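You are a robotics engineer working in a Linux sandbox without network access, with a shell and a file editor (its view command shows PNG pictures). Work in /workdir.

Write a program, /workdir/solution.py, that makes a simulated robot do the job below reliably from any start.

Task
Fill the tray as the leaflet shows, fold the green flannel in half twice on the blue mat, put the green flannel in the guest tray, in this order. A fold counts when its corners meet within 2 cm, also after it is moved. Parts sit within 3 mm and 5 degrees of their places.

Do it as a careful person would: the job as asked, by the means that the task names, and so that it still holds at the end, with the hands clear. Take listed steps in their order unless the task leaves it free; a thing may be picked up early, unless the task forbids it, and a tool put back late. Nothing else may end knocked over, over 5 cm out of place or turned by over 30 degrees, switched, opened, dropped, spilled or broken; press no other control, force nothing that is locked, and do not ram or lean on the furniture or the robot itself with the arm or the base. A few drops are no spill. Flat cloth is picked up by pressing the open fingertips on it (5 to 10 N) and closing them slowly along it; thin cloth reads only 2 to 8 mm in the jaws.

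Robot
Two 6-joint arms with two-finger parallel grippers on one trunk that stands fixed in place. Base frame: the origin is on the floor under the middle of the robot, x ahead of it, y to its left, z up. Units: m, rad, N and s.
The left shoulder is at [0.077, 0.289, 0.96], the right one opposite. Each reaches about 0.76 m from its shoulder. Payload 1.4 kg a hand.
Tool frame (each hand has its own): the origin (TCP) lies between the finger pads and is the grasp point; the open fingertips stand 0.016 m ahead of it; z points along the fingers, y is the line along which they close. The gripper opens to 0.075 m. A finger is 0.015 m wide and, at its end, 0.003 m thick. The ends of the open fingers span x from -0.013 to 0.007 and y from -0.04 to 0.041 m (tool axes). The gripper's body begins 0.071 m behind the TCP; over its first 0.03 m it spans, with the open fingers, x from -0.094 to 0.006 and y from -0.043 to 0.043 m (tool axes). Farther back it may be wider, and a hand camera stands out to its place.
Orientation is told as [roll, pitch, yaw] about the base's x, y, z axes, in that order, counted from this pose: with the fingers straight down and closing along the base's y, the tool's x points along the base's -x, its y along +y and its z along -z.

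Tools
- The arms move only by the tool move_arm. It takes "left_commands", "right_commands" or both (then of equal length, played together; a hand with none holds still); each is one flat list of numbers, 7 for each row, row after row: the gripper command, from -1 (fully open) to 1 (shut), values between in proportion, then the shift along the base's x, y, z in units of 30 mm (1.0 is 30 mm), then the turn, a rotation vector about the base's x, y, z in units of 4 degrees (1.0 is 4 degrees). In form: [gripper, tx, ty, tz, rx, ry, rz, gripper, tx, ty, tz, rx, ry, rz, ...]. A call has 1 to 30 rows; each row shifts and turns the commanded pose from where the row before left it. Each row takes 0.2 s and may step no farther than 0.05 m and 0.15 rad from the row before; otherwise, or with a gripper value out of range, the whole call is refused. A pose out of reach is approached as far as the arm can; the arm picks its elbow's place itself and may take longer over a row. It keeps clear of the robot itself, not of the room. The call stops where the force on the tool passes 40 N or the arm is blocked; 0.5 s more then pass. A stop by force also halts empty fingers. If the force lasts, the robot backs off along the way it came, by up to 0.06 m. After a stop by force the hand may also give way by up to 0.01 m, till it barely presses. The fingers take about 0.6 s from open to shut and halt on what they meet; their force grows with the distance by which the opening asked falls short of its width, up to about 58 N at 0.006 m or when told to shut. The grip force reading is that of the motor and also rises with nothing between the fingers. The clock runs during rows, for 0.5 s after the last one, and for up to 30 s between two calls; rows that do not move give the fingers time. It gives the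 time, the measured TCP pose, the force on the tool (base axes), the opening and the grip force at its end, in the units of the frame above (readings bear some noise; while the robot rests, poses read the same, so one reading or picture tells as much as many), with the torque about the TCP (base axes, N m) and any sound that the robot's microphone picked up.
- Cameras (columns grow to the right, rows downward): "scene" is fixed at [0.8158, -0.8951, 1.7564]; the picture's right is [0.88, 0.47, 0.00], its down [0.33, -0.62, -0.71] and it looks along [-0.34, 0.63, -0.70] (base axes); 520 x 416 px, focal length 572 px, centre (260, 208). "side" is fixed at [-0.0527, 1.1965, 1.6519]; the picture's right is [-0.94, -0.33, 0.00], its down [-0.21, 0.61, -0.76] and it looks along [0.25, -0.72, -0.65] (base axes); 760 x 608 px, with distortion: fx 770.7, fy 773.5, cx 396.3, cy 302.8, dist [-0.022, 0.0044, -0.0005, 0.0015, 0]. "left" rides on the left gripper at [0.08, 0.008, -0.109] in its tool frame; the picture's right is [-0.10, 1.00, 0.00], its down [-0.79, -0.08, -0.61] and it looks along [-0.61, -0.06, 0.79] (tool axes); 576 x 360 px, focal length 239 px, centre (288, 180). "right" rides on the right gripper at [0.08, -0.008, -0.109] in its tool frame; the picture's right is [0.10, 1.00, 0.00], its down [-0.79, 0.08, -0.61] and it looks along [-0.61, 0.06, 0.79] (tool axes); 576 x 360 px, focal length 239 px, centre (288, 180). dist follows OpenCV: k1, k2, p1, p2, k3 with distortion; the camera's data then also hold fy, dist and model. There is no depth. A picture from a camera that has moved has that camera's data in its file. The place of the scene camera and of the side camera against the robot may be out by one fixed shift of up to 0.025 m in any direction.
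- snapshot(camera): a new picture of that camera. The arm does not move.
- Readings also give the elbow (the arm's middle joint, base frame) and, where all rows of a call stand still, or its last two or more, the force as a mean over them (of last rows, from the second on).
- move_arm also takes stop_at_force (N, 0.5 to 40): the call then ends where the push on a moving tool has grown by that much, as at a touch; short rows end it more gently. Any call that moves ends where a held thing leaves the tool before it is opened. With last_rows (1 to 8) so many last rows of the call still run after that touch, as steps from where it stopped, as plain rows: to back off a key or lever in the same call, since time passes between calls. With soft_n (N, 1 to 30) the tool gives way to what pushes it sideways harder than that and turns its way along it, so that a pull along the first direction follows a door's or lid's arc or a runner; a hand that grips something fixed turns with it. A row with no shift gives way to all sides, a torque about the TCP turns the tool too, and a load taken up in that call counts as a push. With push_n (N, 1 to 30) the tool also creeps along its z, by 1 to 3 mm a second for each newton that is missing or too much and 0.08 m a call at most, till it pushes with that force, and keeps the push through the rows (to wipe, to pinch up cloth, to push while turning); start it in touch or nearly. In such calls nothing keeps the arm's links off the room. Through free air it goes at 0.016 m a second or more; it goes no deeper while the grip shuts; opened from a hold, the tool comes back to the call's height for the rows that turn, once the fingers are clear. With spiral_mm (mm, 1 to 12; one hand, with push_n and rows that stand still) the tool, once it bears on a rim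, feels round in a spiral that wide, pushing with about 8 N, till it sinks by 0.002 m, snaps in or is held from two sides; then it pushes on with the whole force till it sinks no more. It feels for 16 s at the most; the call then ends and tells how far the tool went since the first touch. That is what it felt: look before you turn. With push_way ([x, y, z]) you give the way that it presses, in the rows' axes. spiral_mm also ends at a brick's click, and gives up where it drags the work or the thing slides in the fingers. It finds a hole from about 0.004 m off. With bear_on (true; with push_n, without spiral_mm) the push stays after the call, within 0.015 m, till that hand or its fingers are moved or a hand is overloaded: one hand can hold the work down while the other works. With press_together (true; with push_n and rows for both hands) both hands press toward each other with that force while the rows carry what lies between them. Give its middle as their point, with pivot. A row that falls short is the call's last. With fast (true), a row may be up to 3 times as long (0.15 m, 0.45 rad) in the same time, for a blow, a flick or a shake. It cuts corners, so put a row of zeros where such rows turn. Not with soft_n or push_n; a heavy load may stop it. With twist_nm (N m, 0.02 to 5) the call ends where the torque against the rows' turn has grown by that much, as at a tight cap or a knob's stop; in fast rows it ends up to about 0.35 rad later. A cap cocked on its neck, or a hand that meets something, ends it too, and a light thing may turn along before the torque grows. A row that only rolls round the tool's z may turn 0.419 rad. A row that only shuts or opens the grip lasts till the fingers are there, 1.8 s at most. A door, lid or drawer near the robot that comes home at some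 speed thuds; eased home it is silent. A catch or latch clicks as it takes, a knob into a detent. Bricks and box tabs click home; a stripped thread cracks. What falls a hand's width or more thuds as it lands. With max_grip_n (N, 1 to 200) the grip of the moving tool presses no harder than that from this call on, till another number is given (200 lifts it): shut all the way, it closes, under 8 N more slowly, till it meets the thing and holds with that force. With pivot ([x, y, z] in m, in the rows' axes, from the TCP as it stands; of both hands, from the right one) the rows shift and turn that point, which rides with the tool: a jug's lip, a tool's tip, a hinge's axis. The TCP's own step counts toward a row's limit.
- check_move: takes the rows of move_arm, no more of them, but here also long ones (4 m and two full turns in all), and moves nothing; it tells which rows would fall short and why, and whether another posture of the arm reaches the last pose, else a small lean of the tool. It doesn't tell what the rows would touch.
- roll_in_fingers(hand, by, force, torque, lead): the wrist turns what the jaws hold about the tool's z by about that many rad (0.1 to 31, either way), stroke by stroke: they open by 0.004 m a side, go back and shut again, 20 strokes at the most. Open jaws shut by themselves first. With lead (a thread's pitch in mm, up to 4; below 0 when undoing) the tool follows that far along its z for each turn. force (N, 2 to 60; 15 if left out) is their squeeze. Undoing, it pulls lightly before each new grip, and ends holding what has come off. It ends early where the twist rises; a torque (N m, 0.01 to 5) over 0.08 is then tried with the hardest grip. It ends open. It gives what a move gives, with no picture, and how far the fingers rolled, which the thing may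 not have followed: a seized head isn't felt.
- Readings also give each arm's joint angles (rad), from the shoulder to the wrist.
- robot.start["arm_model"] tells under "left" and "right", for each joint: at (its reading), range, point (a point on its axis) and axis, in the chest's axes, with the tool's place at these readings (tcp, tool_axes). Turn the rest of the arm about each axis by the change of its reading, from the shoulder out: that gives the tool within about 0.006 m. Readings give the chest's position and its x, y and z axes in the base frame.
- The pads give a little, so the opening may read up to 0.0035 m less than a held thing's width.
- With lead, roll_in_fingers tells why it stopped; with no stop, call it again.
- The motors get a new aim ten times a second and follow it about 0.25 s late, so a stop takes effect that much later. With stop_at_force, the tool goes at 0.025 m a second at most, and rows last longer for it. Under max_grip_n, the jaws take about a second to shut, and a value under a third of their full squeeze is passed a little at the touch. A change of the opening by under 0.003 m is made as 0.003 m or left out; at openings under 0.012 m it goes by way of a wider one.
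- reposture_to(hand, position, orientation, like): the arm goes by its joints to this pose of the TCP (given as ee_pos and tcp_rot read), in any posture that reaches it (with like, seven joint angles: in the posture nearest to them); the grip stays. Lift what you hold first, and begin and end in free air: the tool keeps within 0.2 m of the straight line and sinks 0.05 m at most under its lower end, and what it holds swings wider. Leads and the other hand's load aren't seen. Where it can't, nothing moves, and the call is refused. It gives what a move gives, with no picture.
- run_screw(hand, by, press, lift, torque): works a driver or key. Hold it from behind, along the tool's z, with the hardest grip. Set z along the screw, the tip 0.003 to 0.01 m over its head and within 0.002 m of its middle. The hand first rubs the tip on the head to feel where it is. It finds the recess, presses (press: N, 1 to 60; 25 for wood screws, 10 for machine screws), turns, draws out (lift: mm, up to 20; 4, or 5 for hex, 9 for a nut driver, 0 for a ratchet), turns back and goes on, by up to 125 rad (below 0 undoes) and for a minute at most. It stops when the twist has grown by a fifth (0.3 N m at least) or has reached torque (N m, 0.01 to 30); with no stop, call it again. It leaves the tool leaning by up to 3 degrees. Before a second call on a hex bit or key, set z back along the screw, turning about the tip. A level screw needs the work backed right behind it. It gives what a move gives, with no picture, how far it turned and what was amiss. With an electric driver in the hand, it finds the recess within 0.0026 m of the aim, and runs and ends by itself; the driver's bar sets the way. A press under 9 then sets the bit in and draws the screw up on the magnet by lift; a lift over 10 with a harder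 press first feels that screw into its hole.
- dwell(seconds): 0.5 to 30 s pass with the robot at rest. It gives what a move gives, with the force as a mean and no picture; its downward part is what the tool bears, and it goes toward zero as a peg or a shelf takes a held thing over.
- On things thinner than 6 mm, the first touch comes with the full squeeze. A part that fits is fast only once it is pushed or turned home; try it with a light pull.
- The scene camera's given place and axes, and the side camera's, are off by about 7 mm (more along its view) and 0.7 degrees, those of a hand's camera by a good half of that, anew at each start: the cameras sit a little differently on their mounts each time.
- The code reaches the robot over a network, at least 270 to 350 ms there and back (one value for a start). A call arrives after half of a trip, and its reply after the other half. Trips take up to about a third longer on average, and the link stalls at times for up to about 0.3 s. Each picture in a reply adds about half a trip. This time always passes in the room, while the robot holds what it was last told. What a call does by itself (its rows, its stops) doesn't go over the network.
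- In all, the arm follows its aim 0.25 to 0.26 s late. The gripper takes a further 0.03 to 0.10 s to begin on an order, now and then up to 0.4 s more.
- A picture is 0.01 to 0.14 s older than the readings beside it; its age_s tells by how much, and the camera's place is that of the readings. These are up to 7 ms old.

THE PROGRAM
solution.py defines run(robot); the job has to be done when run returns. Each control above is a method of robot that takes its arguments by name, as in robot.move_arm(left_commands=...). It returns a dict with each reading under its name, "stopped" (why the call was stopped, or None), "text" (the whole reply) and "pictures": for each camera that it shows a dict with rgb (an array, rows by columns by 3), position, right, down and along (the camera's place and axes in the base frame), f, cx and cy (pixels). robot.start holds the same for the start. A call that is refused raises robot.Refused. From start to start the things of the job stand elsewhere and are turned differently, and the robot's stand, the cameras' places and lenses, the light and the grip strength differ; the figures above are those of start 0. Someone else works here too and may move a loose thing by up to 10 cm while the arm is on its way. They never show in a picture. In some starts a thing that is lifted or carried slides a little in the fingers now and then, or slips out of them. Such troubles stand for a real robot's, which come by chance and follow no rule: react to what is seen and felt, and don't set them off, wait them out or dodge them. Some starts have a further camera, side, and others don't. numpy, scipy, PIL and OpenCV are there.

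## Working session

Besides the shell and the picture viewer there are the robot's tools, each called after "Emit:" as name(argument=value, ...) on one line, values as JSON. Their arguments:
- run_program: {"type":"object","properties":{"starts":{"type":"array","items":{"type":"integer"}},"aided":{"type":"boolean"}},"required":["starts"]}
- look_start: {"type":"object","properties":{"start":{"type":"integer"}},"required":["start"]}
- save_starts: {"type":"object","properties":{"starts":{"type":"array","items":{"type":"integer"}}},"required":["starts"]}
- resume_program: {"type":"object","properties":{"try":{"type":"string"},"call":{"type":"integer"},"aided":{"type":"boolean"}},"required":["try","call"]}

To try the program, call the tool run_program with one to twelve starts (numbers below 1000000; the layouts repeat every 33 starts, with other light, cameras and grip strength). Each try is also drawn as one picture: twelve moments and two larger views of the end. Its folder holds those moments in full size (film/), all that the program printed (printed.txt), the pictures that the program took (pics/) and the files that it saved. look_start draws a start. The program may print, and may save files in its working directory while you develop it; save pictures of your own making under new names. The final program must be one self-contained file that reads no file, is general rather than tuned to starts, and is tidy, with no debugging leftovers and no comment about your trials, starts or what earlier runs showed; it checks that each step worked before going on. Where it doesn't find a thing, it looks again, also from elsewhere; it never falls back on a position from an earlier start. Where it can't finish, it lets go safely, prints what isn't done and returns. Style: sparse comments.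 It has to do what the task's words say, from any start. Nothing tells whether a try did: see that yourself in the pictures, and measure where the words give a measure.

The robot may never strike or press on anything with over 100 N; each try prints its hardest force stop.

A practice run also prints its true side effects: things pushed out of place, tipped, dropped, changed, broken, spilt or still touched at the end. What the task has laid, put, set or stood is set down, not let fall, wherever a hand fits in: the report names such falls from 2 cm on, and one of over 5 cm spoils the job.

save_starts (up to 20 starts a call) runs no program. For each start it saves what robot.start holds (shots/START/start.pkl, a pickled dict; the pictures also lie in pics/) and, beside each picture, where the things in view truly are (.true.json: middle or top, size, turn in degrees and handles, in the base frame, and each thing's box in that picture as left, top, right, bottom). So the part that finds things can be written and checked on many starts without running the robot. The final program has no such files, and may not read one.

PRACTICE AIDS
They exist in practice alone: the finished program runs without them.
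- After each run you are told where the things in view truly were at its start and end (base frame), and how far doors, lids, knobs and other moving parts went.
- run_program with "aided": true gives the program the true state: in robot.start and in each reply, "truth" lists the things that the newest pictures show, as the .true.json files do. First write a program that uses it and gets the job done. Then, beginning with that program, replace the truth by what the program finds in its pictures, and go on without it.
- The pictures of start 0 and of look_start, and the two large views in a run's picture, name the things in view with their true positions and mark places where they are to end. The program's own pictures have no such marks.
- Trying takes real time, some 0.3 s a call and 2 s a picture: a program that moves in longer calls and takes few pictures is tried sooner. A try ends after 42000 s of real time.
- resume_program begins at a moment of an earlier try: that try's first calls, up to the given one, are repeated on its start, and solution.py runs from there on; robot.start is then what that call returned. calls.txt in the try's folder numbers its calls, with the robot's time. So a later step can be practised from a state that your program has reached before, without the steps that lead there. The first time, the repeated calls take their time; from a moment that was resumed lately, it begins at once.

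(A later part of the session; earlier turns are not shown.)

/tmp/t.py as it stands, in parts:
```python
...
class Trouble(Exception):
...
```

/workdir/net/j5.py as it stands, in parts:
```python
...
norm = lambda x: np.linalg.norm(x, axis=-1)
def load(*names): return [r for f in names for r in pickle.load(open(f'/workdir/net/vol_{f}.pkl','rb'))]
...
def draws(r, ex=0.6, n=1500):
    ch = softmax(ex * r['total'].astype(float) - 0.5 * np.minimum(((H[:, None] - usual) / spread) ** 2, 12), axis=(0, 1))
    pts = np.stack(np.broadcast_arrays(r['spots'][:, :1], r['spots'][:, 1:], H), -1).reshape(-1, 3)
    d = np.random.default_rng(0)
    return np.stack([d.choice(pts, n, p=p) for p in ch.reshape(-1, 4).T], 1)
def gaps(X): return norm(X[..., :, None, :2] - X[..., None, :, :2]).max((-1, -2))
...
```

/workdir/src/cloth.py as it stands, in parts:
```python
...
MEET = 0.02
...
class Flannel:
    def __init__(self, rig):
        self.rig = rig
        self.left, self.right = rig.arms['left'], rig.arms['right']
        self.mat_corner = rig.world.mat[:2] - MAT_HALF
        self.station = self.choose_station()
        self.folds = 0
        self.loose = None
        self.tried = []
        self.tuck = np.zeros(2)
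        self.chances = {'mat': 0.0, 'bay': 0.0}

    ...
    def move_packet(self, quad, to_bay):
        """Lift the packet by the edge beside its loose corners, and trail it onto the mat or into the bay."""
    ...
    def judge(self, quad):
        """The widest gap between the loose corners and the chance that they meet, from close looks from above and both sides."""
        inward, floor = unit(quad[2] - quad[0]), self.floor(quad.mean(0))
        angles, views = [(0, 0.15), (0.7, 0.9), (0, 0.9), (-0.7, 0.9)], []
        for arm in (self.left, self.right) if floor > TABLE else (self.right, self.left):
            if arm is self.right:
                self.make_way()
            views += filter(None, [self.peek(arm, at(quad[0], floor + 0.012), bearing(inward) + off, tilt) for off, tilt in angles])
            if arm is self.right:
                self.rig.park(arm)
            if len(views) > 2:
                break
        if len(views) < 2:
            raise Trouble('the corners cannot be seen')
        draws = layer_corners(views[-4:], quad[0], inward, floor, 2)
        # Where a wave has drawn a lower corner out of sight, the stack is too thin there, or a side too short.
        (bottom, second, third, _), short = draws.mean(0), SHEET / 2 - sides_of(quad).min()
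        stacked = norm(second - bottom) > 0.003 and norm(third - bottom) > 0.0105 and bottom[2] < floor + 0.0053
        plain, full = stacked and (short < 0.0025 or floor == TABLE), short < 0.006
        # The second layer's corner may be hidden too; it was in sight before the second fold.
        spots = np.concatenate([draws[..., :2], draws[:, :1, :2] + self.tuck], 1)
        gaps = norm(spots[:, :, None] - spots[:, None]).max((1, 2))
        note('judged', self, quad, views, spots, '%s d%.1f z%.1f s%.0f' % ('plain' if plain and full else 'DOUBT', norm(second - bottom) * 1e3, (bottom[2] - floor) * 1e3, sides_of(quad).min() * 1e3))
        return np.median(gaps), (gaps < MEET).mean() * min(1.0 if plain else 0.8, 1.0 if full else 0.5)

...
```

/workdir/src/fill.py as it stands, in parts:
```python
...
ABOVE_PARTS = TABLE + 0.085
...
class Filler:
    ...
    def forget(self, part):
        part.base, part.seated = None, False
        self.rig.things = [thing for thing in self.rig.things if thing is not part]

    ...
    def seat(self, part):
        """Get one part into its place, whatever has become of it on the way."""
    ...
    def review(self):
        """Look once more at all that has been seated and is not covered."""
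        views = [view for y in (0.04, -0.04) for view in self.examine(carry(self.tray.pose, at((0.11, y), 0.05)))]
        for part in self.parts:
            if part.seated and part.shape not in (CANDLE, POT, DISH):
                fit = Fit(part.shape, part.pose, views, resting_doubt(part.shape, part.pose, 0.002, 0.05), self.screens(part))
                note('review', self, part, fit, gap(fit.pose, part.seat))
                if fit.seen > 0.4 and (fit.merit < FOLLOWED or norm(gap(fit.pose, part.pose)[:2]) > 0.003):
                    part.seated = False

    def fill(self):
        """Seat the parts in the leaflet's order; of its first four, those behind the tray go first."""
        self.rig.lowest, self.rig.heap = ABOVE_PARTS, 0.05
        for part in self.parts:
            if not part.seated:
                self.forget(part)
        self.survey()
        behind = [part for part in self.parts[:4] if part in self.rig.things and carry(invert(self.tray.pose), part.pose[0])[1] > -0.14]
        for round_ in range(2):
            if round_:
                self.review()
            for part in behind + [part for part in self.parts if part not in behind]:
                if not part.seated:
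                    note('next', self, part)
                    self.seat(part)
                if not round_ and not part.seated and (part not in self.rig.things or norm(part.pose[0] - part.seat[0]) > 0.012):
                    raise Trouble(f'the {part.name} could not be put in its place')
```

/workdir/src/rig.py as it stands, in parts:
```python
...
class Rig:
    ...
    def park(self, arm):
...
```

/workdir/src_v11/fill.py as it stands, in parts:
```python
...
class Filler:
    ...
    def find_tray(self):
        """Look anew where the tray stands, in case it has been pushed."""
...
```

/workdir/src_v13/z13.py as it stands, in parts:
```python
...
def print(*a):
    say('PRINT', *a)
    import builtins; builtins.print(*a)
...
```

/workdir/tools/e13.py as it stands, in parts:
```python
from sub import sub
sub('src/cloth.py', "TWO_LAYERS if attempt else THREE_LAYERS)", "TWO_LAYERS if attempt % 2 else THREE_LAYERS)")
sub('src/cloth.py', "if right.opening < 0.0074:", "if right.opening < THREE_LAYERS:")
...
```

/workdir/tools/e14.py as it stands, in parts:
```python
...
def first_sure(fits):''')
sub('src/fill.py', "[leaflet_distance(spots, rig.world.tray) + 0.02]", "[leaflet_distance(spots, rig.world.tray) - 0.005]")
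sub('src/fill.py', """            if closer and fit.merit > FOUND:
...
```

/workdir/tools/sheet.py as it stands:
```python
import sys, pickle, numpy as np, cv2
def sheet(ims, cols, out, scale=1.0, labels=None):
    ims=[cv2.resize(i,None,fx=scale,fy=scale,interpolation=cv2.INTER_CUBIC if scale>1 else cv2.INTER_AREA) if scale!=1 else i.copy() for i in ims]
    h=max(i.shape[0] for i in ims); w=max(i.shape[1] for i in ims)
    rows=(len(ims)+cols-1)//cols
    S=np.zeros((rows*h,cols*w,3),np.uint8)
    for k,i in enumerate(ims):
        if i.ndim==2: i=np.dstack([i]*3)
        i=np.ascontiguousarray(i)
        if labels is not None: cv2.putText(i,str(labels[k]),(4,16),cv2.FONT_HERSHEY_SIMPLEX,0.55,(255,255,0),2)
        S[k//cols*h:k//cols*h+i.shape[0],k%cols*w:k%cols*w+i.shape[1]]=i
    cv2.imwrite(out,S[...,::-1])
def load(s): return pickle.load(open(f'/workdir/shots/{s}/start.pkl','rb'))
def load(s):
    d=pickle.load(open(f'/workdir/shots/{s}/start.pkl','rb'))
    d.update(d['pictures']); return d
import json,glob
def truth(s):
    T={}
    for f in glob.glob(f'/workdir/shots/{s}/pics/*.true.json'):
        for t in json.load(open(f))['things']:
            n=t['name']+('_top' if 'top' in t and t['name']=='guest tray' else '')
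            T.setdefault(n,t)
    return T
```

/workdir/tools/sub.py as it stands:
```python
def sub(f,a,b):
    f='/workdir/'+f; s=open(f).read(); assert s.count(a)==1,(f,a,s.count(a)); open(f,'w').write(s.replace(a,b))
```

```bash
cd /workdir && cat src/rig.py
```

```text
# ---------------------------------------------------------------- room to move

def box_distance(points, pose, half):
    d = np.abs((points - pose[0]) @ pose[1]) - half
    return norm(np.maximum(d, 0)) + np.minimum(d.max(-1), 0)


@functools.lru_cache(None)
def hand_balls(hand, opening):
    """The hand as balls (x, y, z, radius) in the tool's frame."""
    balls = []
    for z in (0.016, 0.012, 0.007, 0.0, -0.008, -0.016, -0.025, -0.033, -0.04, -0.048, -0.06, -0.07):
        far, thick = (np.interp(-z, -FINGER[:, 0], FINGER[:, k]) for k in (1, 2))
        for x in np.linspace(far, FINGER_NEAR, 2 + int(-far / 0.009)):
            balls += [(x, side * (opening / 2 + y), z, 0.0) for side in (-1, 1) for y in (0, thick)]
    balls += [(x, y, z, 0.008) for x in np.linspace(-0.087, -0.002, 6) for y in np.linspace(-0.04, 0.04, 6) for z in (-0.066, -0.082)]
    balls += [(-0.044, 0, z, 0.035) for z in (-0.11, -0.14, -0.17)]
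    balls += [(x, 0.006 * SIDE[hand], -0.117, 0.01) for x in (0.0, 0.015, 0.03, 0.045, 0.06)]
    return np.array(balls + [(0.085, 0.008 * SIDE[hand], -0.117, 0.024)])


def link_balls(hand, q):
    shoulder, elbow, wrist, centre = chain(hand, q)[1][1:5]
    balls = [np.r_[a + (b - a) * s, 0.04] for a, b in ((shoulder, elbow), (elbow, wrist)) for s in (0.4, 0.6, 0.8, 1.0)]
    return np.array(balls + [np.r_[wrist, 0.05], np.r_[centre, 0.05]])


# The motor that stands out from the middle of the wrist, in the tool's axes with the last joint at zero.
WRIST_MOTOR = np.array([(-0.092, 0.025 * np.cos(a), 0.025 * np.sin(a), 0.012) for a in np.arange(12) * np.pi / 6]
                       + [(x, 0, 0, 0.037) for x in (-0.045, -0.065)])
BULKY_HAND = np.array([[-0.044, 0, -0.12, 0.04], [-0.044, 0, -0.07, 0.068], [-0.02, 0.025, -0.03, 0.035], [-0.02, -0.025, -0.03, 0.035],
                       [0, 0, 0, 0.025], [0.085, 0, -0.117, 0.034], [0.035, 0, -0.117, 0.025]])


def moved_balls(pose, balls):
    return np.c_[carry(pose, balls[:, :3]), balls[:, 3]]


PLATE = (np.array([0.0375, 0.0, 0.87]), np.eye(3)), np.array([0.1175, 0.42, 0.027])


def robot_distance(points):
    d = box_distance(points, *PLATE) - 0.008
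    for hand in SIDE:
        d = np.minimum(d, norm(points - arm_base(hand) + [0, 0, 0.02]) - 0.07)
    return d


def tray_distance(points, tray):
    local = (points - at(tray, TABLE)) @ rz(tray[2])
    xy, z = local[..., :2], local[..., 2]
    d = box_distance(local, (np.zeros(3), np.eye(3)), np.r_[TRAY_HALF, TRAY_HIGH])
    return np.maximum(d, np.minimum(BAY_HALF - np.abs(xy - BAY).max(-1), z - BAY_FLOOR))


def floor_at(xy, tray):
    """The height of table or tray at these places."""
    local = (xy - tray[:2]) @ rz(tray[2])[:2, :2]
    return TABLE + np.where(np.all(np.abs(local - BAY) < BAY_HALF, -1), BAY_FLOOR, TRAY_HIGH) * np.all(np.abs(local) < TRAY_HALF, -1)


def leaflet_distance(points, tray):
    x, y, z = np.moveaxis((points - at(tray, TABLE)) @ rz(tray[2]), -1, 0)
    foot = np.interp(y, (-0.25, -0.2), (0.32, 0.24))
    return np.maximum(np.maximum(0.83 * (foot - x) + 0.56 * z, y - 0.23), z - 0.27)


def laundry_distance(points, mat):
    x, y, z = np.moveaxis((points - at(mat, TABLE)) @ rz(mat[2]), -1, 0)
    return np.maximum(z - 0.06, np.minimum(0.28 - y, np.maximum(0.2 - x, -y)))


# ---------------------------------------------------------------- the robot

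# When to give up, by the robot's clock and by the computer's.
TIME_LIMIT, CLOCK_LIMIT = 11000, 20400
PARKED = {hand: (np.array([0.24, 0.56 * SIDE[hand], 0.99]), tool_rot(0.9 * SIDE[hand], 0.2)) for hand in SIDE}


def spline(waypoints, lengths, pace):
    """Rows along a chain of legs, gentle at both ends; a leg is a function of its share."""
    ends = np.cumsum(lengths)
    total = max(ends[-1], 1e-6)
    count = max(2, int(np.ceil(total / pace + min(2.0, total / pace * 2))))
    speed = np.minimum(np.minimum(np.arange(count) + 0.5, np.arange(count)[::-1] + 0.3) / 2, 1)
    out = []
    for s in np.cumsum(speed) / speed.sum() * total:
        k = min(np.searchsorted(ends, s), len(ends) - 1)
        out.append(waypoints[k](1 - (ends[k] - s) / max(lengths[k], 1e-9)))
    return out


def stride(a, b):
    d = gap(a, b)
    return max(norm(d[:3]), 0.3 * norm(d[3:]))


class Arm:
    def __init__(self, hand, reading):
        self.hand = hand
        self.flaws = FLAW_MEAN
        self.sense, self.drift = np.zeros(6), np.zeros(6)
        self.q = None
        self.hear(reading)
        self.aim, self.unsure = self.read, True
        self.load = np.zeros((0, 4))
        self.grip = 1 - 2 * min(self.opening / JAW, 1)
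        self.given_mount = compose(invert(self.read), View(reading['pictures'][hand]).given)
        self.mount, self.mounts_read = self.given_mount, 1

    def hear(self, reading):
        get = lambda name: np.array(reading[f'{self.hand}_{name}'], float)
        q = np.delete(get('joint angles'), 2)
        if self.q is not None:
            self.sense = np.clip(self.sense + (q - self.q) / 0.003 * (np.abs(q - self.q) > 0.0025), -1, 1)
        self.q = q
        self.read = get('ee_pos'), Rot.from_euler('xyz', get('tcp_rot')).as_matrix() @ DOWN
        self.opening, self.force = float(get('opening')), get('contact_force')

    @property
    def pose(self):
        return nudged(flawed(self.hand, self.flaws, self.read, self.q, self.sense)[0], self.drift)

    def pose_at(self, q):
        return flawed(self.hand, self.flaws, fk(self.hand, q), q, np.zeros(6))[0]

    def joints_for(self, pose):
        return joints_for(self.hand, self.flaws, pose)

    def reaches(self, pose, margin=0.03):
        return slack(self.joints_for(pose)) > margin

    def command_for(self, pose):
        if not self.reaches(pose, -0.02):
            pose = self.leaning(pose, most=0.2, margin=-0.02)
        if pose is None:
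            raise Trouble(f'the {self.hand} arm does not reach there')
        return fk(self.hand, self.joints_for(pose))

    def aimed_joints(self):
        q = ik(self.hand, self.aim)
        return self.q if q is None else q

    def aimed(self):
        return self.pose_at(self.aimed_joints())

    def give(self, pose):
        """How far the fingertips yield upward per newton."""
        tool, points, axes = chain(self.hand, self.joints_for(pose))
        return (cross(axes, tip_of(tool) - points)[:, 2] ** 2 / JOINT_STIFFNESS).sum()

    def leaning(self, pose, toward=None, most=1.8, margin=0.04, least=0.0):
        """The pose, leant outward about its fingertips as far as it takes to reach it; None if that does not help."""
        way = rz(facing(self.hand, pose[0]) if toward is None else toward)
        for lean in np.arange(least, most, 0.025):
            leant = tip_pose(tip_of(pose), way @ ry(-lean) @ way.T @ pose[1])
            if self.reaches(leant, margin):
                return leant
        return None


class Rig:
    def __init__(self, robot):
        self.robot = robot
        self.arms = {hand: Arm(hand, robot.start) for hand in SIDE}
        self.cameras = [name for name in ('scene', 'side') if name in robot.start['pictures']]
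        self.world = None
        self.things = []
        self.lowest, self.heap = TABLE, 0.0
        self.casts = {}
        self.stopped, self.time_left, self.began = None, TIME_LIMIT, time.monotonic()

    def call(self, control, **arguments):
        try:
            reply = getattr(self.robot, control)(**arguments)
        except self.robot.Refused as refusal:
            for arm in self.arms.values():
                if f'{arm.hand}_commands' in arguments:
                    arm.aim, arm.unsure = arm.read, True
            raise Trouble(f'{control} was refused: {refusal}') from refusal
        for arm in self.arms.values():
            arm.hear(reply)
        self.stopped, self.time_left = reply['stopped'], min(TIME_LIMIT - reply['t'], (self.began + CLOCK_LIMIT - time.monotonic()) / 3)
        return reply

    def send(self, commands, grips=None, rest=0, **options):
        """Play commanded poses, hand by hand; true if the call was not stopped."""
        count = max(len(poses) for poses in commands.values()) + rest
        rows = {}
        for hand, poses in commands.items():
            arm = self.arms[hand]
            poses = [arm.aim] + list(poses)
            poses += poses[-1:] * (count + 1 - len(poses))
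            grip = np.broadcast_to((grips or {}).get(hand, arm.grip), count)
            rows[hand] = np.c_[grip, [gap(b, a) for a, b in zip(poses, poses[1:])]]
            arm.aim, arm.grip = poses[-1], float(grip[-1])
        sizes = np.max([np.maximum(norm(r[:, 1:4]) / 0.049, norm(r[:, 4:]) / 0.147) for r in rows.values()], 0)
        parts = sizes.astype(int) + 1
        count = parts.sum()
        for hand, r in rows.items():
            rows[hand] = np.repeat(np.c_[r[:, 0], r[:, 1:] / parts[:, None] / np.repeat([0.03, np.radians(4)], 3)], parts, 0)
        for k in range(0, count, 30):
            reply = self.call('move_arm', **{f'{hand}_commands': r[k:k + 30].ravel().tolist() for hand, r in rows.items()}, **options)
            if self.stopped or 'out of reach' in reply['text']:
                for hand in SIDE if self.stopped else rows:
                    self.arms[hand].aim, self.arms[hand].unsure = self.arms[hand].read, not (self.stopped and hand in rows)
                return False
        return True

    def follow(self, paths, pace=0.04, grips=None, rest=0, **options):
        """Move the hands together along straight legs through true poses."""
        chains = {hand: [self.arms[hand].aimed()] + list(poses) for hand, poses in paths.items()}
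        legs = range(max(map(len, chains.values())) - 1)
        lengths = [max(stride(c[k], c[k + 1]) for c in chains.values()) for k in legs]
        rows = spline([lambda s, k=k: {hand: between(c[k], c[k + 1], s) for hand, c in chains.items()} for k in legs], lengths, pace)
        return self.send({hand: [self.arms[hand].command_for(row[hand]) for row in rows] for hand in paths}, grips, rest, **options)

    def line(self, arm, *poses, pace=0.03, opening=None, **options):
        grips = None if opening is None else {arm.hand: 1 - 2 * opening / JAW}
        return self.follow({arm.hand: poses}, pace, grips, **options)

    def swing(self, arm, joints, pace=0.04, opening=None, **options):
        """Move through joint postures."""
        if arm.unsure:
            self.anchor(arm)
        arm.drift = np.zeros(6)
        qs = [arm.aimed_joints()] + list(joints)
        dense = [a + (b - a) * s for a, b in zip(qs, qs[1:]) for s in np.linspace(0, 1, 8, endpoint=False)] + qs[-1:]
        poses = [fk(arm.hand, q) for q in dense]
        legs = [lambda s, a=a, b=b: fk(arm.hand, a + (b - a) * s) for a, b in zip(dense, dense[1:])]
        rows = spline(legs, [stride(a, b) for a, b in zip(poses, poses[1:])], pace)
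        return self.send({arm.hand: rows}, None if opening is None else {arm.hand: 1 - 2 * opening / JAW}, **options)

    def anchor(self, arm):
        """Make the commanded pose a known one."""
        p, R = arm.aim = arm.read
        arm.unsure = False
        with contextlib.suppress(Trouble):
            self.call('reposture_to', hand=arm.hand, position=p.tolist(), orientation=Rot.from_matrix(R @ DOWN).as_euler('xyz').tolist())

    def clearance(self, arm, qs, opening=None, floor=None, ignore=(), load=True, alone=False):
        """The least room that arm, hand and load have in these postures."""
        shape = hand_balls(arm.hand, round(max(arm.opening, 0) if opening is None else opening, 3))
        shape = np.vstack([shape, arm.load]) if load else shape
        poses = [arm.pose_at(q) for q in qs]
        wrists = [compose(pose, (-TCP_FROM_WRIST, rz(SIDE[arm.hand] * (q[5] + arm.flaws[5])))) for pose, q in zip(poses, qs)]
        hand = np.vstack([moved_balls(pose, shape) for pose in poses])
        links = np.vstack([link_balls(arm.hand, q) for q in qs])
        balls = np.vstack([hand, links] + [moved_balls(wrist, WRIST_MOTOR) for wrist in wrists])
        points, tray = balls[:, :3], self.world.tray
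        rooms = [tray_distance(points, tray), leaflet_distance(points, tray), laundry_distance(points, self.world.mat)]
        rooms += [thing.distance(points) for thing in self.things if thing not in ignore and thing.base is not arm]
        rooms.append(points[:, 2] - (self.lowest if floor is None else floor))
        if self.heap:
            rooms.append(box_distance(points, flat_pose(self.world.mat), np.r_[MAT_HALF - 0.02, self.heap]))
        room = min((np.min(rooms, 0) - balls[:, 3]).min(), (robot_distance(hand[:, :3]) - hand[:, 3]).min())
        if alone:
            return room
        other = next(a for a in self.arms.values() if a is not arm)
        other_links = link_balls(other.hand, other.q)
        balls, other_balls = np.vstack([hand, links]), np.vstack([moved_balls(other.pose, BULKY_HAND), other_links])
        between_arms = (norm(balls[:, None, :3] - other_balls[:, :3]) - other_balls[:, 3] - balls[:, 3:]).min() - 0.02
        return min(room, between_arms, norm(links[:, None, :3] - other_links[:, :3]).min() - 0.17)

    def way(self, arm, start, goal, opening=None):
        """Postures that lead from one to the other with room to spare, or None."""
        wanted = min(0.025, self.clearance(arm, [start], opening), self.clearance(arm, [goal], opening)) - 0.003

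        def raised(q, z, inward):
            p, R = arm.pose_at(q)
            p = at(p[:2] + inward * unit(arm_base(arm.hand)[:2] - p[:2]), max(p[2], TABLE + z))
            pose = arm.leaning((p, R), most=1.0)
            return pose and arm.joints_for(pose)

        routes = [[]]
        for inward, z in itertools.product((0, 0.06, -0.06), (0.1, 0.14, 0.18, 0.24, 0.3)):
            a, b = raised(start, z, inward), raised(goal, z, inward)
            routes += [[a], [b], [a, b]]
        for route in routes:
            if any(q is None for q in route):
                continue
            qs = [start] + route + [goal]
            steps = [max(2, int(stride(fk(arm.hand, a), fk(arm.hand, b)) / 0.015)) for a, b in zip(qs, qs[1:])]
            dense = [a + (b - a) * s for a, b, n in zip(qs, qs[1:], steps) for s in np.arange(1, n + 1) / n]
            if all(self.clearance(arm, dense[k::3], opening) > wanted for k in range(min(3, len(dense)))):
                return qs[1:]
        return None

    def travel(self, arm, pose, opening=None, pace=0.042, **options):
        goal = arm.joints_for(pose)
        if slack(goal) < 0:
            raise Trouble(f'the {arm.hand} arm does not reach there')
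        widest = max(arm.opening, opening or 0)
        route = self.way(arm, arm.aimed_joints(), goal, widest)
        if route is None:
            raise Trouble(f'no free way for the {arm.hand} arm')
        return self.swing(arm, route, pace, opening, **options)

    def park(self, arm):
        for _ in range(3):
            with contextlib.suppress(Trouble):
                if self.travel(arm, PARKED[arm.hand]):
                    return
            higher = arm.leaning(shifted(arm.pose, 0.03 * UP), most=0.5, margin=0.0)
            if higher:
                self.line(arm, higher)
        raise Trouble(f'the {arm.hand} arm cannot get back')

    def jaws(self, arm, opening, rows=1, **options):
        widths = np.linspace(arm.opening, opening, rows + 1)[1:]
        return self.send({arm.hand: [arm.aim] * rows}, {arm.hand: 1 - 2 * widths / JAW}, **options)

    def picture(self, camera):
        view = View(self.robot.snapshot(camera=camera)['pictures'][camera])
        view.camera = camera
        if camera in self.arms:
            arm = self.arms[camera]
            arm.mounts_read += 1
            arm.given_mount = between(arm.given_mount, compose(invert(arm.read), view.given), 1 / arm.mounts_read)
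            view.hand, view.opening = camera, arm.opening
            view.state = compose(view.given, invert(arm.given_mount)), arm.q, arm.sense
        return view

    def place_view(self, view):
        arm = self.arms[view.hand]
        view.mount = arm.mount
        view.mask_gripper(arm.mount, view.opening)
        free = view.free.copy()
        view.tray_met = self.world.sight(view, [solid for thing in self.things for solid in thing.solids()])
        view.tool = compose(view.pose, invert(arm.mount))
        self.balance(view)
        view.free = free
        for each in self.arms.values():
            each.flaws = self.world.flaws(each.hand)
        arm.drift = np.zeros(6)
        arm.drift = gap(view.tool, arm.pose)
        return view

    def balance(self, view):
        """Take out the camera's colour cast, as judged by the mat."""
        logs = np.log(cv2.GaussianBlur(view.colour, (0, 0), 0.8))
        hues = logs[..., 1:2] - logs[..., ::2]
        spots = np.array(list(itertools.product(np.linspace(-0.95, 0.95, 40), repeat=2))) * MAT_HALF
        spots = carry(flat_pose(self.world.mat), np.c_[spots, np.zeros(len(spots))])
        uv = view.project(spots[view.local(spots)[:, 2] > 0.05])
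        found = sample(hues, np.vstack([uv[view.sees(uv)], [0, 0]]))[:-1]
        found = found[found[:, 0] - found[:, 1] > 0.2]
        casts = self.casts.setdefault(view.camera, [])
        if len(found) > 150:
            casts.append(np.median(found, 0) - MAT_HUES)
        view.hues = hues - (np.median(casts, 0) if casts else np.zeros(2)).astype(np.float32)

    def look(self, arm):
        return self.place_view(self.picture(arm.hand))

    def inspect(self, arm, target, distance, leans=(0.0, 1.2), swerves=(0, 0.5, -0.5), spin=0.0):
        """Look at a place from as steeply above as the arm can."""
        for lean, swerve in itertools.product(np.arange(*leans, 0.1), swerves):
            pose = watching(arm.hand, target, distance, lean, spin, swerve)
            q = arm.joints_for(pose)
            if slack(q) > 0.05 and self.clearance(arm, [q], JAW) > 0.02:
                self.travel(arm, pose, JAW)
                return self.look(arm)
        raise Trouble(f'the {arm.hand} hand finds no place to look from')

    def find_tray(self):
        """Look anew where the tray stands, in case it has been pushed."""
        arm, world = self.arms['right'], self.world
        before = world.tray.copy()
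        world.tray_may_move(0.005)
        view = self.inspect(arm, carry(flat_pose(before), [0.02, 0, 0.02]), 0.34)
        if (view.tray_met or 0) < 0.3:
            world.tray_may_move(0.004, scan_table(view, False, before[:2], (0.12, 0.12))[0])
            if (self.look(arm).tray_met or 0) < 0.3:
                world.tray_may_move(0.004, before)


def facing(hand, point):
    return bearing(point[:2] - arm_base(hand)[:2])


def watching(hand, target, distance, lean, spin=0.0, swerve=0.0, off_axis=0.33):
    """The tool pose whose camera sees the target from that far, in the clear part of its picture."""
    R = tool_rot(facing(hand, target) + swerve, lean, spin)
    return target - R @ (np.array([0.08, 0, -0.109]) + distance * np.array([-np.sin(off_axis), 0, np.cos(off_axis)])), R
```

```bash
cd /workdir && ls net | head -60 && cat net/j6.py && cat src/judge.py
```

```text
a.log
a.pkl
chk.py
chk2.py
common.py
ends_053.pkl
ends_058a.pkl
ends_058b.pkl
f0.log
f0.pkl
f1.log
f1.pkl
f3.py
feat_h1_051.pkl
feat_h1_052.pkl
feat_k2_051.pkl
feat_k_052.pkl
fuse.py
fuse2.py
g0.log
g0.pkl
g1.log
g1.pkl
g2.log
g2.pkl
gall.log
gall.pkl
gen1.log
gen2.log
go1.sh
go2.sh
h1.log
h1.pkl
heat_a.pkl
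heat_g#.pkl
heat_h1.pkl
heat_s.pkl
j1.py
j2.py
j3.py
j4.py
j4a.log
j4b.log
j5.py
j6.py
k.log
k.pkl
k2.log
k2.pkl
model.py
p.log
p.pkl
pack.py
real_045.pkl
real_048.pkl
real_051.pkl
real_052.pkl
real_s047.pkl
real_s048.pkl
real_s049.pkl
from j5 import *
for names in (('k2_051','k_052','p_053'), ('h1_051','h1_052','h1_053'), ('a_051','a_052','a_053'), ('k_053','k2_053')):
    R = load(*names); T = []
    for r in R:
        D = draws(r); g = gaps(D); M = D.mean(0); t = gaps(r['C'])
        E = M[:, :2] - r['C'][:, :2]; E = E - np.median(E, 0)
        T.append((t * 1e3, (g < .02).mean(), np.median(g) * 1e3, norm(M[1] - M[0]) * 1e3, norm(M[2] - M[0]) * 1e3, norm(M[2] - M[1]) * 1e3, M[0, 2] * 1e3, r['sides'].min(), norm(E).max() * 1e3, r['kind'] == 'bay', norm(M[3] - M[2]) * 1e3))
    t, p, med, d01, d02, d12, z0, s, e, bay, d23 = np.array(T).T; bay = bay > 0
    keys = np.array([r['key'] for r in R]); base = p > np.where(bay, .9, .8)
    print(names)
    for name, rule in dict(none=base, now=base & (d01 > 3) & (z0 < 5.3) & (s > 144), d4=base & (d01 > 4) & (z0 < 5.3) & (s > 144), d02=base & (d01 > 3) & (d02 > 10) & (z0 < 5.3) & (s > 144),
                           d02b=base & (d01 > 3) & (d02 > 10.5) & (z0 < 5.3) & (s > 144), d02c=base & (d01 > 3) & (d02 > 11) & (z0 < 5.3) & (s > 144), both=base & (d01 > 4) & (d02 > 10) & (z0 < 5.3) & (s > 144),
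                           s153=base & (d01 > 3) & (d02 > 10) & (z0 < 5.3) & (s > np.where(bay, 153, 144))).items():
        print('  %-5s' % name, 'bay ok %d bad %d hidden %d | mat ok %d bad %d hidden %d' % tuple(x.sum() for k in (bay, ~bay) for x in (rule & k & (t < 20), rule & k & (t >= 20), rule & k & (e > 8))), keys[rule & (t >= 20)].tolist(), keys[rule & bay & (e > 8) & (t < 20)].tolist())
    del R


# ---------------------------------------------------------------- seeing the corners of the layers

CROP, CROP_PIXEL = 96, 0.0011
NET_SHAPES = [(144, 12), (108, 12), (48, 24), (216, 24), (216, 24), (96, 32)] + [(288, 32)] * 4 + [(32, 96), (216, 24), (216, 24), (24, 16)]
# How high the corners lie, bottom layer first, and how much that varies.
LAYER_HEIGHTS = {1: ([0.004, 0.009, 0.009, 0.009], 0.004), 2: ([0.004, 0.009, 0.022, 0.03], [0.004, 0.008, 0.016, 0.016])}


def net_layers():
    data = lzma.decompress(base64.b85decode(''.join(NET_WEIGHTS.split())))
    for rows, columns in NET_SHAPES:
        scale, bias = np.frombuffer(data, np.float16, 2 * columns).reshape(2, -1).astype(np.float32)
        yield np.frombuffer(data, np.int8, rows * columns, 4 * columns).reshape(rows, -1) * scale, bias
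        data = data[(rows + 4) * columns:]


def corner_heat(features):
    """A small convolutional network: for each layer, the chance that its corner lies in each cell of 2 by 2 pixels."""
    layers = net_layers()

    def convolve(x, least=0.0):
        weights, bias = next(layers)
        x, size = np.maximum(x, least), len(x)
        if len(weights) > x.shape[2]:
            padded = np.pad(x, ((1, 1), (1, 1), (0, 0)))
            x = np.dstack([padded[i:i + size, j:j + size] for i in range(3) for j in range(3)])
        return x @ weights + bias

    def refine(x):
        return x + convolve(convolve(x))

    def halve(x):
        return np.dstack([x[i::2, j::2] for i in range(2) for j in range(2)])

    def double(x):
        return x.reshape(len(x), len(x), 2, 2, -1).swapaxes(1, 2).reshape(2 * len(x), 2 * len(x), -1)

    fine = refine(convolve(halve(convolve(convolve(halve(features), -np.inf)))))
    coarse = refine(refine(convolve(halve(fine))))
    return softmax(double(convolve(refine(fine + double(convolve(coarse))))), axis=(0, 1))


def corner_evidence(view, target, inward, points):
    """The log chance of each layer's corner at these points, from an upright crop of the view around the target."""
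    eye, middle = view.pose[0], (CROP - 1) / 2
    z = unit(target - eye)
    x = unit(cross(z, UP + 0.3 * at(inward, 0)))
    axes = np.array([x, cross(z, x)])
    uv = view.project(target + (np.dstack(np.meshgrid(np.arange(CROP), np.arange(CROP))) - middle) @ axes * CROP_PIXEL)
    logs, seen = np.log(sample(view.rgb, uv) + np.float32(10)), view.sees(uv, 0)
    green = logs[..., 1]
    features = np.dstack([2 * (green - green[seen].sum() / max(seen.sum(), 1)), 3 * (green[..., None] - logs[..., ::2]),
                          np.full_like(green, np.arccos(-z[2]) + 0.3)]) * seen[..., None]
    heat = (corner_heat(features) + corner_heat(features[:, ::-1])[:, ::-1]) / 2
    pixels = (points - eye) @ axes.T / ((points - eye) @ z)[..., None] * norm(target - eye) / CROP_PIXEL + middle
    return sample(np.log(heat + 1e-5).astype(np.float32), (pixels - 0.5) / 2)


def layer_corners(views, corner, inward, floor, folds):
    """Many draws of where the corners of the layers lie, by what the views show together."""
    target = at(corner + 0.008 * inward, floor + 0.014)
    spots, heights = target[:2] + np.mgrid[-0.042:0.043:0.0015, -0.042:0.043:0.0015].reshape(2, -1).T, np.arange(0.002, 0.064, 0.003)
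    points = np.stack(np.broadcast_arrays(spots[:, :1], spots[:, 1:], floor + heights), -1)
    usual, spread = LAYER_HEIGHTS[folds]
    logs = 0.6 * sum(corner_evidence(view, target, inward, points) for view in views)
    chances = softmax(logs - 0.5 * np.minimum(((heights[:, None] - usual) / spread) ** 2, 12), axis=(0, 1))
    dice = np.random.default_rng(0)
    return np.stack([dice.choice(points.reshape(-1, 3), 1500, p=p) for p in chances.reshape(-1, 4).T], 1)
```

```bash
cd /workdir && cat tools/w17.py && cat net/j5.py
```

```text
from u5 import *
from sheet import sheet
out = {}; ims, labs = [], []
for st in sys.argv[2:]:
    R = Replay('058', st); rig = R.rig; rig.world.tray_may_move(0.003)
    V = [R.view(e) for e in R.T[-14:]]
    for tag, near, top, floor in (('mat', V[-11:-7], V[-13:-11], .74), ('bay', V[-4:], V[-6:-4], .748)):
        try: quad = np.roll(S.Outline(rig.world, top, floor - .74 + .014).quad(), tag == 'bay', 0)
        except Exception as e: print(st, tag, e); continue
        inward = S.unit(quad[2] - quad[0])
        draws = S.layer_corners(near, quad[0], inward, floor, 2); X = draws[..., :2]; gaps = S.norm(X[:, :, None] - X[:, None]).max((1, 2)) * 1e3
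        M = draws.mean(0); o = S.at(quad[0], floor)
        print(st, tag, ''.join(v.hand[0] for v in near), 'est %.1f P20 %.2f' % (np.median(gaps), (gaps < 20).mean()), (S.sides_of(quad) * 1e3).round(), ((M - o) * 1e3).round().astype(int).tolist(), 'sd', (S.norm(X.std(0)) * 1e3).round(1), 'd', (S.norm(np.diff(M, axis=0)) * 1e3).round(1), flush=True)
        out[st, tag] = dict(views=[dict(rgb=v.rgb, mask=v.free, pose=v.pose, focal=v.focal, centre=v.centre) for v in near], quad=quad, draws=draws)
        if st in ('238', '241'):
            for v in top[:1] + near:
                big = v is top[0]; P = S.at(quad.mean(0) if big else quad[0] + .02 * inward, floor + .012); uv = v.project(P[None])[0]; w = (.11 if big else .065) * 239 / v.local(P[None])[0, 2]; K = 360 / (2 * w)
                ims.append(cv2.warpAffine(np.ascontiguousarray(v.rgb), np.array([[K, 0, -K * (uv[0] - w)], [0, K, -K * (uv[1] - w)]]), (360, 360), flags=cv2.INTER_CUBIC)[::-1, ::-1].copy()); labs.append(st + tag)
pickle.dump(out, open(f'/workdir/net/ends_058{sys.argv[1]}.pkl', 'wb'))
if ims: sheet(ims, 5, '/workdir/v/a.png', 1, labs)
import pickle, numpy as np, sys
from scipy.special import softmax
norm = lambda x: np.linalg.norm(x, axis=-1)
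def load(*names): return [r for f in names for r in pickle.load(open(f'/workdir/net/vol_{f}.pkl','rb'))]
H = np.arange(0.002, 0.064, 0.003)
usual, spread = np.array([0.004, 0.009, 0.022, 0.03]), np.array([0.004, 0.008, 0.016, 0.016])
def draws(r, ex=0.6, n=1500):
    ch = softmax(ex * r['total'].astype(float) - 0.5 * np.minimum(((H[:, None] - usual) / spread) ** 2, 12), axis=(0, 1))
    pts = np.stack(np.broadcast_arrays(r['spots'][:, :1], r['spots'][:, 1:], H), -1).reshape(-1, 3)
    d = np.random.default_rng(0)
    return np.stack([d.choice(pts, n, p=p) for p in ch.reshape(-1, 4).T], 1)
def gaps(X): return norm(X[..., :, None, :2] - X[..., None, :, :2]).max((-1, -2))
if __name__ == '__main__':
    R = load('k2_051','k_052','p_053')
    for r in R:
        D = draws(r); g = gaps(D); M = D.mean(0); t = gaps(r['C'])
        r.update(t=t, p=(g < .02).mean(), med=np.median(g), d=norm(M[1] - M[0]), M=M, p3=(gaps(draws(r, .3)) < .02).mean(), p2=(gaps(draws(r, .2)) < .02).mean())
    for r in sorted(R, key=lambda r: r['t']):
        if r['p'] > .6:
            A = np.array([r['inward'], [-r['inward'][1], r['inward'][0]]]); o = r['M'][:2, :2].mean(0)
            f = lambda X: ' '.join('%3.0f,%3.0f,%2.0f' % (*(A @ (x[:2] - o) * 1e3), x[2] * 1e3) for x in X)
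            print('%-11s %-4s t%4.1f m%4.1f p%.2f %.2f %.2f d%4.1f s%3.0f | %s | %s' % (r['key'], r['kind'][:4], r['t'] * 1e3, r['med'] * 1e3, r['p'], r['p3'], r['p2'], r['d'] * 1e3, r['sides'].min(), f(r['M']), f(r['C'])))
    print(len(R), sum(r['t'] < .02 for r in R))
```

```bash
cd /workdir/net && cat > j7.py <<'EOF'
from j5 import *
R = load('k2_051','k_052','p_053'); T = []
for r in R:
    D = draws(r); g = gaps(D); M = D.mean(0); t = gaps(r['C'])
    E = M[:, :2] - r['C'][:, :2]; E = E - np.median(E, 0)
    T.append((t * 1e3, (g < .02).mean(), norm(M[1] - M[0]) * 1e3, norm(M[2] - M[0]) * 1e3, M[0, 2] * 1e3, M[2, 2] * 1e3, M[3, 2] * 1e3, r['sides'].min(), norm(E).max() * 1e3, r['kind'] == 'bay'))
t, p, d01, d02, z0, z2, z3, s, e, bay = np.array(T).T; bay = bay > 0
keys = np.array([r['key'] for r in R]); base = p > np.where(bay, .9, .8)
now = base & (d01 > 3) & (d02 > 10.5) & (z0 < 5.3)
for name, rule in dict(none=base, now=now, z2_85=now & (z2 > 8.5), z2_95=now & (z2 > 9.5), z2_11=now & (z2 > 11), z3=now & (z3 > 17), z2z3=now & (z2 > 9.5) & (z3 > 17)).items():
    print('  %-6s' % name, 'bay ok %d bad %d hidden %d | mat ok %d bad %d hidden %d' % tuple(x.sum() for k in (bay, ~bay) for x in (rule & k & (t < 20), rule & k & (t >= 20), rule & k & (e > 8))), keys[rule & (t >= 20)].tolist())
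for k in np.argsort(z2)[:25]:
    print(keys[k], 'bay' if bay[k] else 'mat', 't %.0f p %.2f z2 %.1f z3 %.1f d02 %.1f e %.0f' % (t[k], p[k], z2[k], z3[k], d02[k], e[k]), bool(now[k]))
EOF
python j7.py
```

```text
  none   bay ok 30 bad 4 hidden 6 | mat ok 29 bad 3 hidden 4 ['051:160:3', '052:170:1', '052:170:2', '052:170:3', '052:170:6', '053:203:0', '053:209:0']
  now    bay ok 25 bad 0 hidden 1 | mat ok 22 bad 1 hidden 1 ['052:170:6']
  z2_85  bay ok 25 bad 0 hidden 1 | mat ok 22 bad 0 hidden 0 []
  z2_95  bay ok 25 bad 0 hidden 1 | mat ok 22 bad 0 hidden 0 []
  z2_11  bay ok 24 bad 0 hidden 0 | mat ok 22 bad 0 hidden 0 []
  z3     bay ok 24 bad 0 hidden 0 | mat ok 22 bad 1 hidden 1 ['052:170:6']
  z2z3   bay ok 24 bad 0 hidden 0 | mat ok 22 bad 0 hidden 0 []
052:170:6 mat t 42 p 0.85 z2 3.8 z3 32.2 d02 14.3 e 35 True
052:192:10 mat t 19 p 0.80 z2 4.0 z3 22.7 d02 11.8 e 7 False
052:192:9 mat t 39 p 0.17 z2 4.7 z3 22.1 d02 20.1 e 19 False
052:170:7 mat t 25 p 0.00 z2 5.0 z3 34.9 d02 10.0 e 2 False
052:170:9 mat t 37 p 0.06 z2 5.8 z3 17.9 d02 18.9 e 22 False
052:170:5 mat t 45 p 0.00 z2 7.2 z3 26.2 d02 12.7 e 34 False
052:185:8 bay t 40 p 0.16 z2 7.6 z3 15.5 d02 11.3 e 30 False
052:192:11 mat t 20 p 0.31 z2 7.6 z3 23.1 d02 14.1 e 10 False
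052:170:8 mat t 28 p 0.03 z2 7.7 z3 34.9 d02 23.5 e 24 False
052:185:9 mat t 52 p 0.37 z2 8.4 z3 15.5 d02 18.0 e 35 False
052:170:2 mat t 37 p 0.99 z2 8.5 z3 21.7 d02 5.6 e 36 False
052:170:3 bay t 34 p 0.99 z2 8.7 z3 32.5 d02 3.8 e 33 False
052:170:1 mat t 37 p 1.00 z2 9.2 z3 18.3 d02 6.3 e 37 False
053:212:0 bay t 17 p 1.00 z2 9.6 z3 17.0 d02 12.5 e 12 True
051:149:14 bay t 17 p 0.80 z2 10.0 z3 32.2 d02 6.7 e 8 False
052:185:4 mat t 30 p 0.00 z2 10.2 z3 20.9 d02 13.0 e 12 False
051:155:1 mat t 39 p 0.00 z2 10.2 z3 20.6 d02 16.7 e 31 False
051:155:2 mat t 37 p 0.00 z2 10.2 z3 20.5 d02 38.1 e 0 False
051:142:2 mat t 26 p 0.01 z2 10.7 z3 27.3 d02 8.1 e 3 False
052:192:8 mat t 38 p 0.00 z2 10.8 z3 20.1 d02 38.5 e 5 False
052:192:12 bay t 19 p 0.55 z2 11.0 z3 24.6 d02 10.6 e 3 False
051:151:0 mat t 14 p 1.00 z2 11.0 z3 23.2 d02 14.4 e 1 True
051:149:13 mat t 14 p 0.95 z2 11.2 z3 31.0 d02 9.5 e 5 False
053:203:0 bay t 20 p 0.99 z2 11.2 z3 19.0 d02 8.8 e 19 False
052:166:1 mat t 18 p 0.70 z2 11.3 z3 24.1 d02 19.3 e 3 False
```

```bash
cd /workdir/tools && cat > e_v14.py <<'EOF'
from sub import sub
sub('src/cloth.py', """        gaps = norm(spots[:, :, None] - spots[:, None]).max((1, 2))
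""", """        # A third corner that seems to lie as low as the second is rolled under, and farther off than it looks.
        gaps = norm(spots[:, :, None] - spots[:, None]).max((1, 2)) + MEET * (third[2] < floor + 0.01)
""")
sub('src/cloth.py', """    def __init__(self, rig):
        self.rig = rig
        self.left, self.right""", """    def __init__(self, rig, check_tray):
        self.rig, self.check_tray = rig, check_tray
        self.left, self.right""")
sub('src/cloth.py', """            with contextlib.suppress(Trouble):
                self.rig.find_tray()
            self.rig.park(self.right)
            quad = self.move_packet(quad, True)""", """            self.check_tray()
            quad = self.move_packet(quad, True)""")
sub('src/fill.py', """        self.rig.lowest, self.rig.heap = ABOVE_PARTS, 0.05
        for part in self.parts:
            if not part.seated:
                self.forget(part)""", """        for part in self.parts:
            if not part.seated:
                self.forget(part)""")
sub('src/fill.py', """                    raise Trouble(f'the {part.name} could not be put in its place')
""", """                    raise Trouble(f'the {part.name} could not be put in its place')

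    def touch_up(self):
        \"\"\"Seat again what has been nudged since the tray was filled.\"\"\"
        rig, seated = self.rig, [part for part in self.parts if part.seated]
        rig.park(rig.arms['left'])
        with contextlib.suppress(Trouble):
            rig.find_tray()
        self.review()
        for part in seated:
            if not part.seated:
                self.seat(part)
        for arm in rig.arms.values():
            rig.park(arm)
""")
EOF
python e_v14.py; cd ..; grep -n "Flannel(" src/*.py tools/m*.py | cut -c1-140; cat tools/m6.py | head -80; sed -n 286,402p src/cloth.py
```

```text
src/e1.py:9:    f = Flannel(rig); outline = f.survey()
src/main.py:40:    flannel = Flannel(rig)
src/z1.py:3:    rig = begin(robot); f = Flannel(rig); L, R = f.left, f.right
src/z11.py:22:    f = Flannel(rig); rng = np.random.default_rng(int(rig.world.tray[0] * 1e6)); fails = 0
src/z12.py:25:    f = Flannel(rig); rng = np.random.default_rng(int(rig.world.tray[0] * 1e6)); fails = 0; f.deadline = until - 120
src/z3.py:4:    rig = begin(robot); f = Flannel(rig)
src/z4.py:8:    rig = begin(robot); f = Flannel(rig)
src/z5.py:13:    rig = begin(robot); f = Flannel(rig)
src/z7.py:8:    rig = begin(robot); f = Flannel(rig); left = f.left
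src/z8.py:41:    f = Flannel(rig)
src/z9.py:42:    f = Flannel(rig)
tools/m1.py:11:    robot, rig = make(L); S.fake_fill(rig); f = S.Flannel(rig); print(L, f.station.round(3), f.mat_corner.round(3))
tools/m3.py:5:    f = S.Flannel(rig); print(L, f.station.round(3), f.mat_corner.round(3)); S.TUNE['z'] = .038
tools/m4.py:5:    f = S.Flannel(rig); st = f.station; NEXT = [None]; ev = []
tools/m5.py:10:    f = S.Flannel(rig); st = f.station; NEXT = [None]
tools/m8.py:6:    F = S.Flannel(rig); c = np.array(corner)
tools/m9.py:11:    return robot, rig, f, S.Flannel(rig)
from mock import *
robot, rig = make(LAYOUTS[0]); f = S.Filler(rig)
OFF = [np.zeros(3)]
class Fit:
    def __init__(s, shape, guess, *a): s.pose = S.shifted(guess, OFF[0]); s.met = s.merit = .8; s.seen = 2; s.spread = np.eye(6) * 1e-6
S.Fit = Fit
for p in f.parts[:7]: f.set_down(p, p.seat); f.seat(p); print(p.name, p.seated, '%.0f' % robot.t)
soap = f.parts[7]; f.set_down(soap, soap.seat); dish = soap.host; f.set_down(dish, S.shifted(dish.seat, [.0007, 0, 0]))
for x in (0, .001, .0015, .003):
    f.set_down(soap, soap.seat); OFF[0] = np.array([x, 0, 0]); f.check(soap, []); print(x, soap.seated)
OFF[0] = np.zeros(3); move = S.Planner(rig, soap).first_move(); print(move.arm.hand, soap.grips.index(move.grip), move.grip.slip)
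arm = move.arm; rig.travel(arm, S.shifted(S.compose(move.start, move.hold), .06 * S.UP), .06); rig.jaws(arm, 0)
soap.base, soap.local = arm, S.invert(move.hold); print(f.lower(soap, move), S.gap(soap.pose, soap.seat).round(4))
                long = norm(tip_of(left.pose)[:2] - tail.tip) > 0.33 - 0.01 * attempt
                pose = tail.seen and self.pinch_along(right, tail.tip + 0.022 * tail.inward, tail.inward)
                note('kite', self, norm(tip_of(left.pose)[:2] - tail.tip), tail.tip - self.station, tail.square, bool(pose))
                if pose or not long and self.level(tail.tip, 0.0):
                    break
                self.rig.park(right)
                start = np.maximum(start + np.clip(self.station - tail.tip, -0.08, 0.08), self.station - 0.05)
            if pose and long:
                self.carry({left: [tip_of(left.aimed()) - at(0.04 * TRAIL_WAY, 0)]})
                self.take(right, pose)
                note('corner taken', self)
                if right.opening < THREE_LAYERS:
                    return
                self.let_go(right)
            self.rig.park(right)
            self.let_go(left)
        raise Trouble('no corner of the flannel came free')

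    def lay(self, span, hang, origin=None):
        """Let the cloth hang from both hands, then draw it onto the mat so that its lowest part stays behind."""
        start, headings = -0.075, {self.left: ACROSS + 0.2, self.right: ACROSS - 0.4}
        self.both([(0.08, 0.22), (0.08, 0.325), (start, 0.32)], span, headings, origin, rest=3)
        note('stretched', self, span, tip_of(self.left.pose)[1] - tip_of(self.right.pose)[1])
        self.folds, self.loose = 0, None
        self.both([(start, hang + 0.012), (start + 0.03, hang - 0.008), (0.07, hang - 0.026)], span, None, origin, pace=0.025)
        self.both([(0.19, hang - 0.15)], span, dict.fromkeys(headings, ACROSS), origin, pace=0.025)

    def trail(self, span):
        self.lay(span, 0.26)
        self.put_down(self.left)

    def put_down(self, arm):
        if arm is self.right:
            self.make_way()
        x, y, _ = tip_of(arm.aimed())
        for ahead in np.arange(0.08 if arm is self.left else 0.04, -0.12, -0.02):
            with contextlib.suppress(Trouble):
                if self.has_room(arm, [self.hold(arm, [x + ahead, y, TABLE + 0.016], ACROSS)]):
                    break
        self.carry({arm: [[x + ahead, y, TABLE + 0.022]]}, {arm: ACROSS})
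        self.let_go(arm)

    def spread(self, outline):
        """Trail the flannel by two opposite corners, then change the left hand over to the corner between them and trail it again."""
        right = self.right
        self.take_tail(outline)
        for span in (0.275, 0.228):
            self.trail(span)
            outline = self.survey()
            note('trailed', self, bool(outline.near_edge()), outline.area / SHEET ** 2)
            grips = [c for c in outline.grips(lambda spot: -spot[0]) if norm(at(c.tip, TABLE) - tip_of(right.pose)) > 0.15]
            if outline.near_edge() or span < 0.25:
                break
            self.pick(grips, most=TWO_LAYERS + 0.0007)
        self.put_down(right)
        self.rig.park(right)
        self.loose = grips[0].tip if grips and grips[0].square else None
        return outline

    def recover(self):
        """Lay down whatever is held, on the mat, and clear the hands."""
        left, right = self.left, self.right
        with contextlib.suppress(Trouble):
            if self.holds(left) and self.holds(right):
                self.trail(np.clip(norm(tip_of(left.pose) - tip_of(right.pose)), 0.21, 0.27))
        with contextlib.suppress(Trouble):
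            if self.holds(left) and not self.holds(right) and tip_of(left.pose)[2] > TABLE + 0.035:
                self.free_hand(right)
                self.rig.park(right)
                self.lay_tail(self.station)
        for arm in (left, right):
            for spot in self.station + np.array([[0.12, 0.06], [0.05, 0.04], [0.0, 0.02]]) + 0.2 * LEFT * (arm is left):
                with contextlib.suppress(Trouble):
                    if self.holds(arm) and tip_of(arm.pose)[2] > TABLE + 0.035:
                        self.make_way()
                        self.carry({arm: [at(spot, TABLE + 0.025)]})
            self.free_hand(arm)
        self.rig.park(right)

    def free_hand(self, arm):
        if arm.grip > -0.3 or tip_of(arm.pose)[2] < TABLE + 0.06:
            self.let_go(arm)

    # ---- folding

    def corner_pinch(self, arm, corner):
        """A pinch at a near corner that closes across the near edge."""
        ahead, inward = (corner.first, corner.second) if arm is self.right else (corner.second, corner.first)
        return self.pinch_along(arm, corner.tip + 0.018 * ahead + 0.013 * inward, -left_of(inward) * SIDE[arm.hand], stray=0.4)

    def hand_over(self, corner):
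        """Pull a corner to where the right hand reaches it."""
        self.pick([corner])
        tip = tip_of(self.left.aimed())
        self.carry({self.left: [at(spot, TABLE + z) for spot, z in ((tip, 0.04), (self.station + 0.025, 0.04), (self.station + 0.03, 0.016))]})
        self.let_go(self.left)

    def take_near_corners(self, corners):
        corners = {self.left: corners[1], self.right: corners[0]}
        poses = {arm: self.corner_pinch(arm, corner) for arm, corner in corners.items()}
        for arm, pose in poses.items():
            self.hover(arm, all(poses.values()) and pose or None, 0.055)
        for arm, rough in corners.items():
            corner = Outline(self.rig.world, [self.rig.look(arm)], near=rough.tip).corner_near(rough.tip, rough.inward, 0.02)
            poses[arm] = corner and self.corner_pinch(arm, corner) or poses[arm]
        self.pinch(poses)
        note('near taken', self)
        if max(arm.opening for arm in poses) > THREE_LAYERS:
            raise Trouble('a corner is bunched')

    def laid_corners(self, spots, within):
        """Each hand's camera finds the corner that lies below its own."""
        corners = [Outline(self.rig.world, [self.rig.look(arm)], near=spot).corner_near(spot, AHEAD + side * LEFT, within)
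                   for arm, spot, side in zip((self.right, self.left), spots, (1, -1))]
        note('laid', self, [c and c.tip for c in corners])
        if None in corners or abs(norm(corners[0].tip - corners[1].tip) - SHEET) > 0.015:
            return None
```

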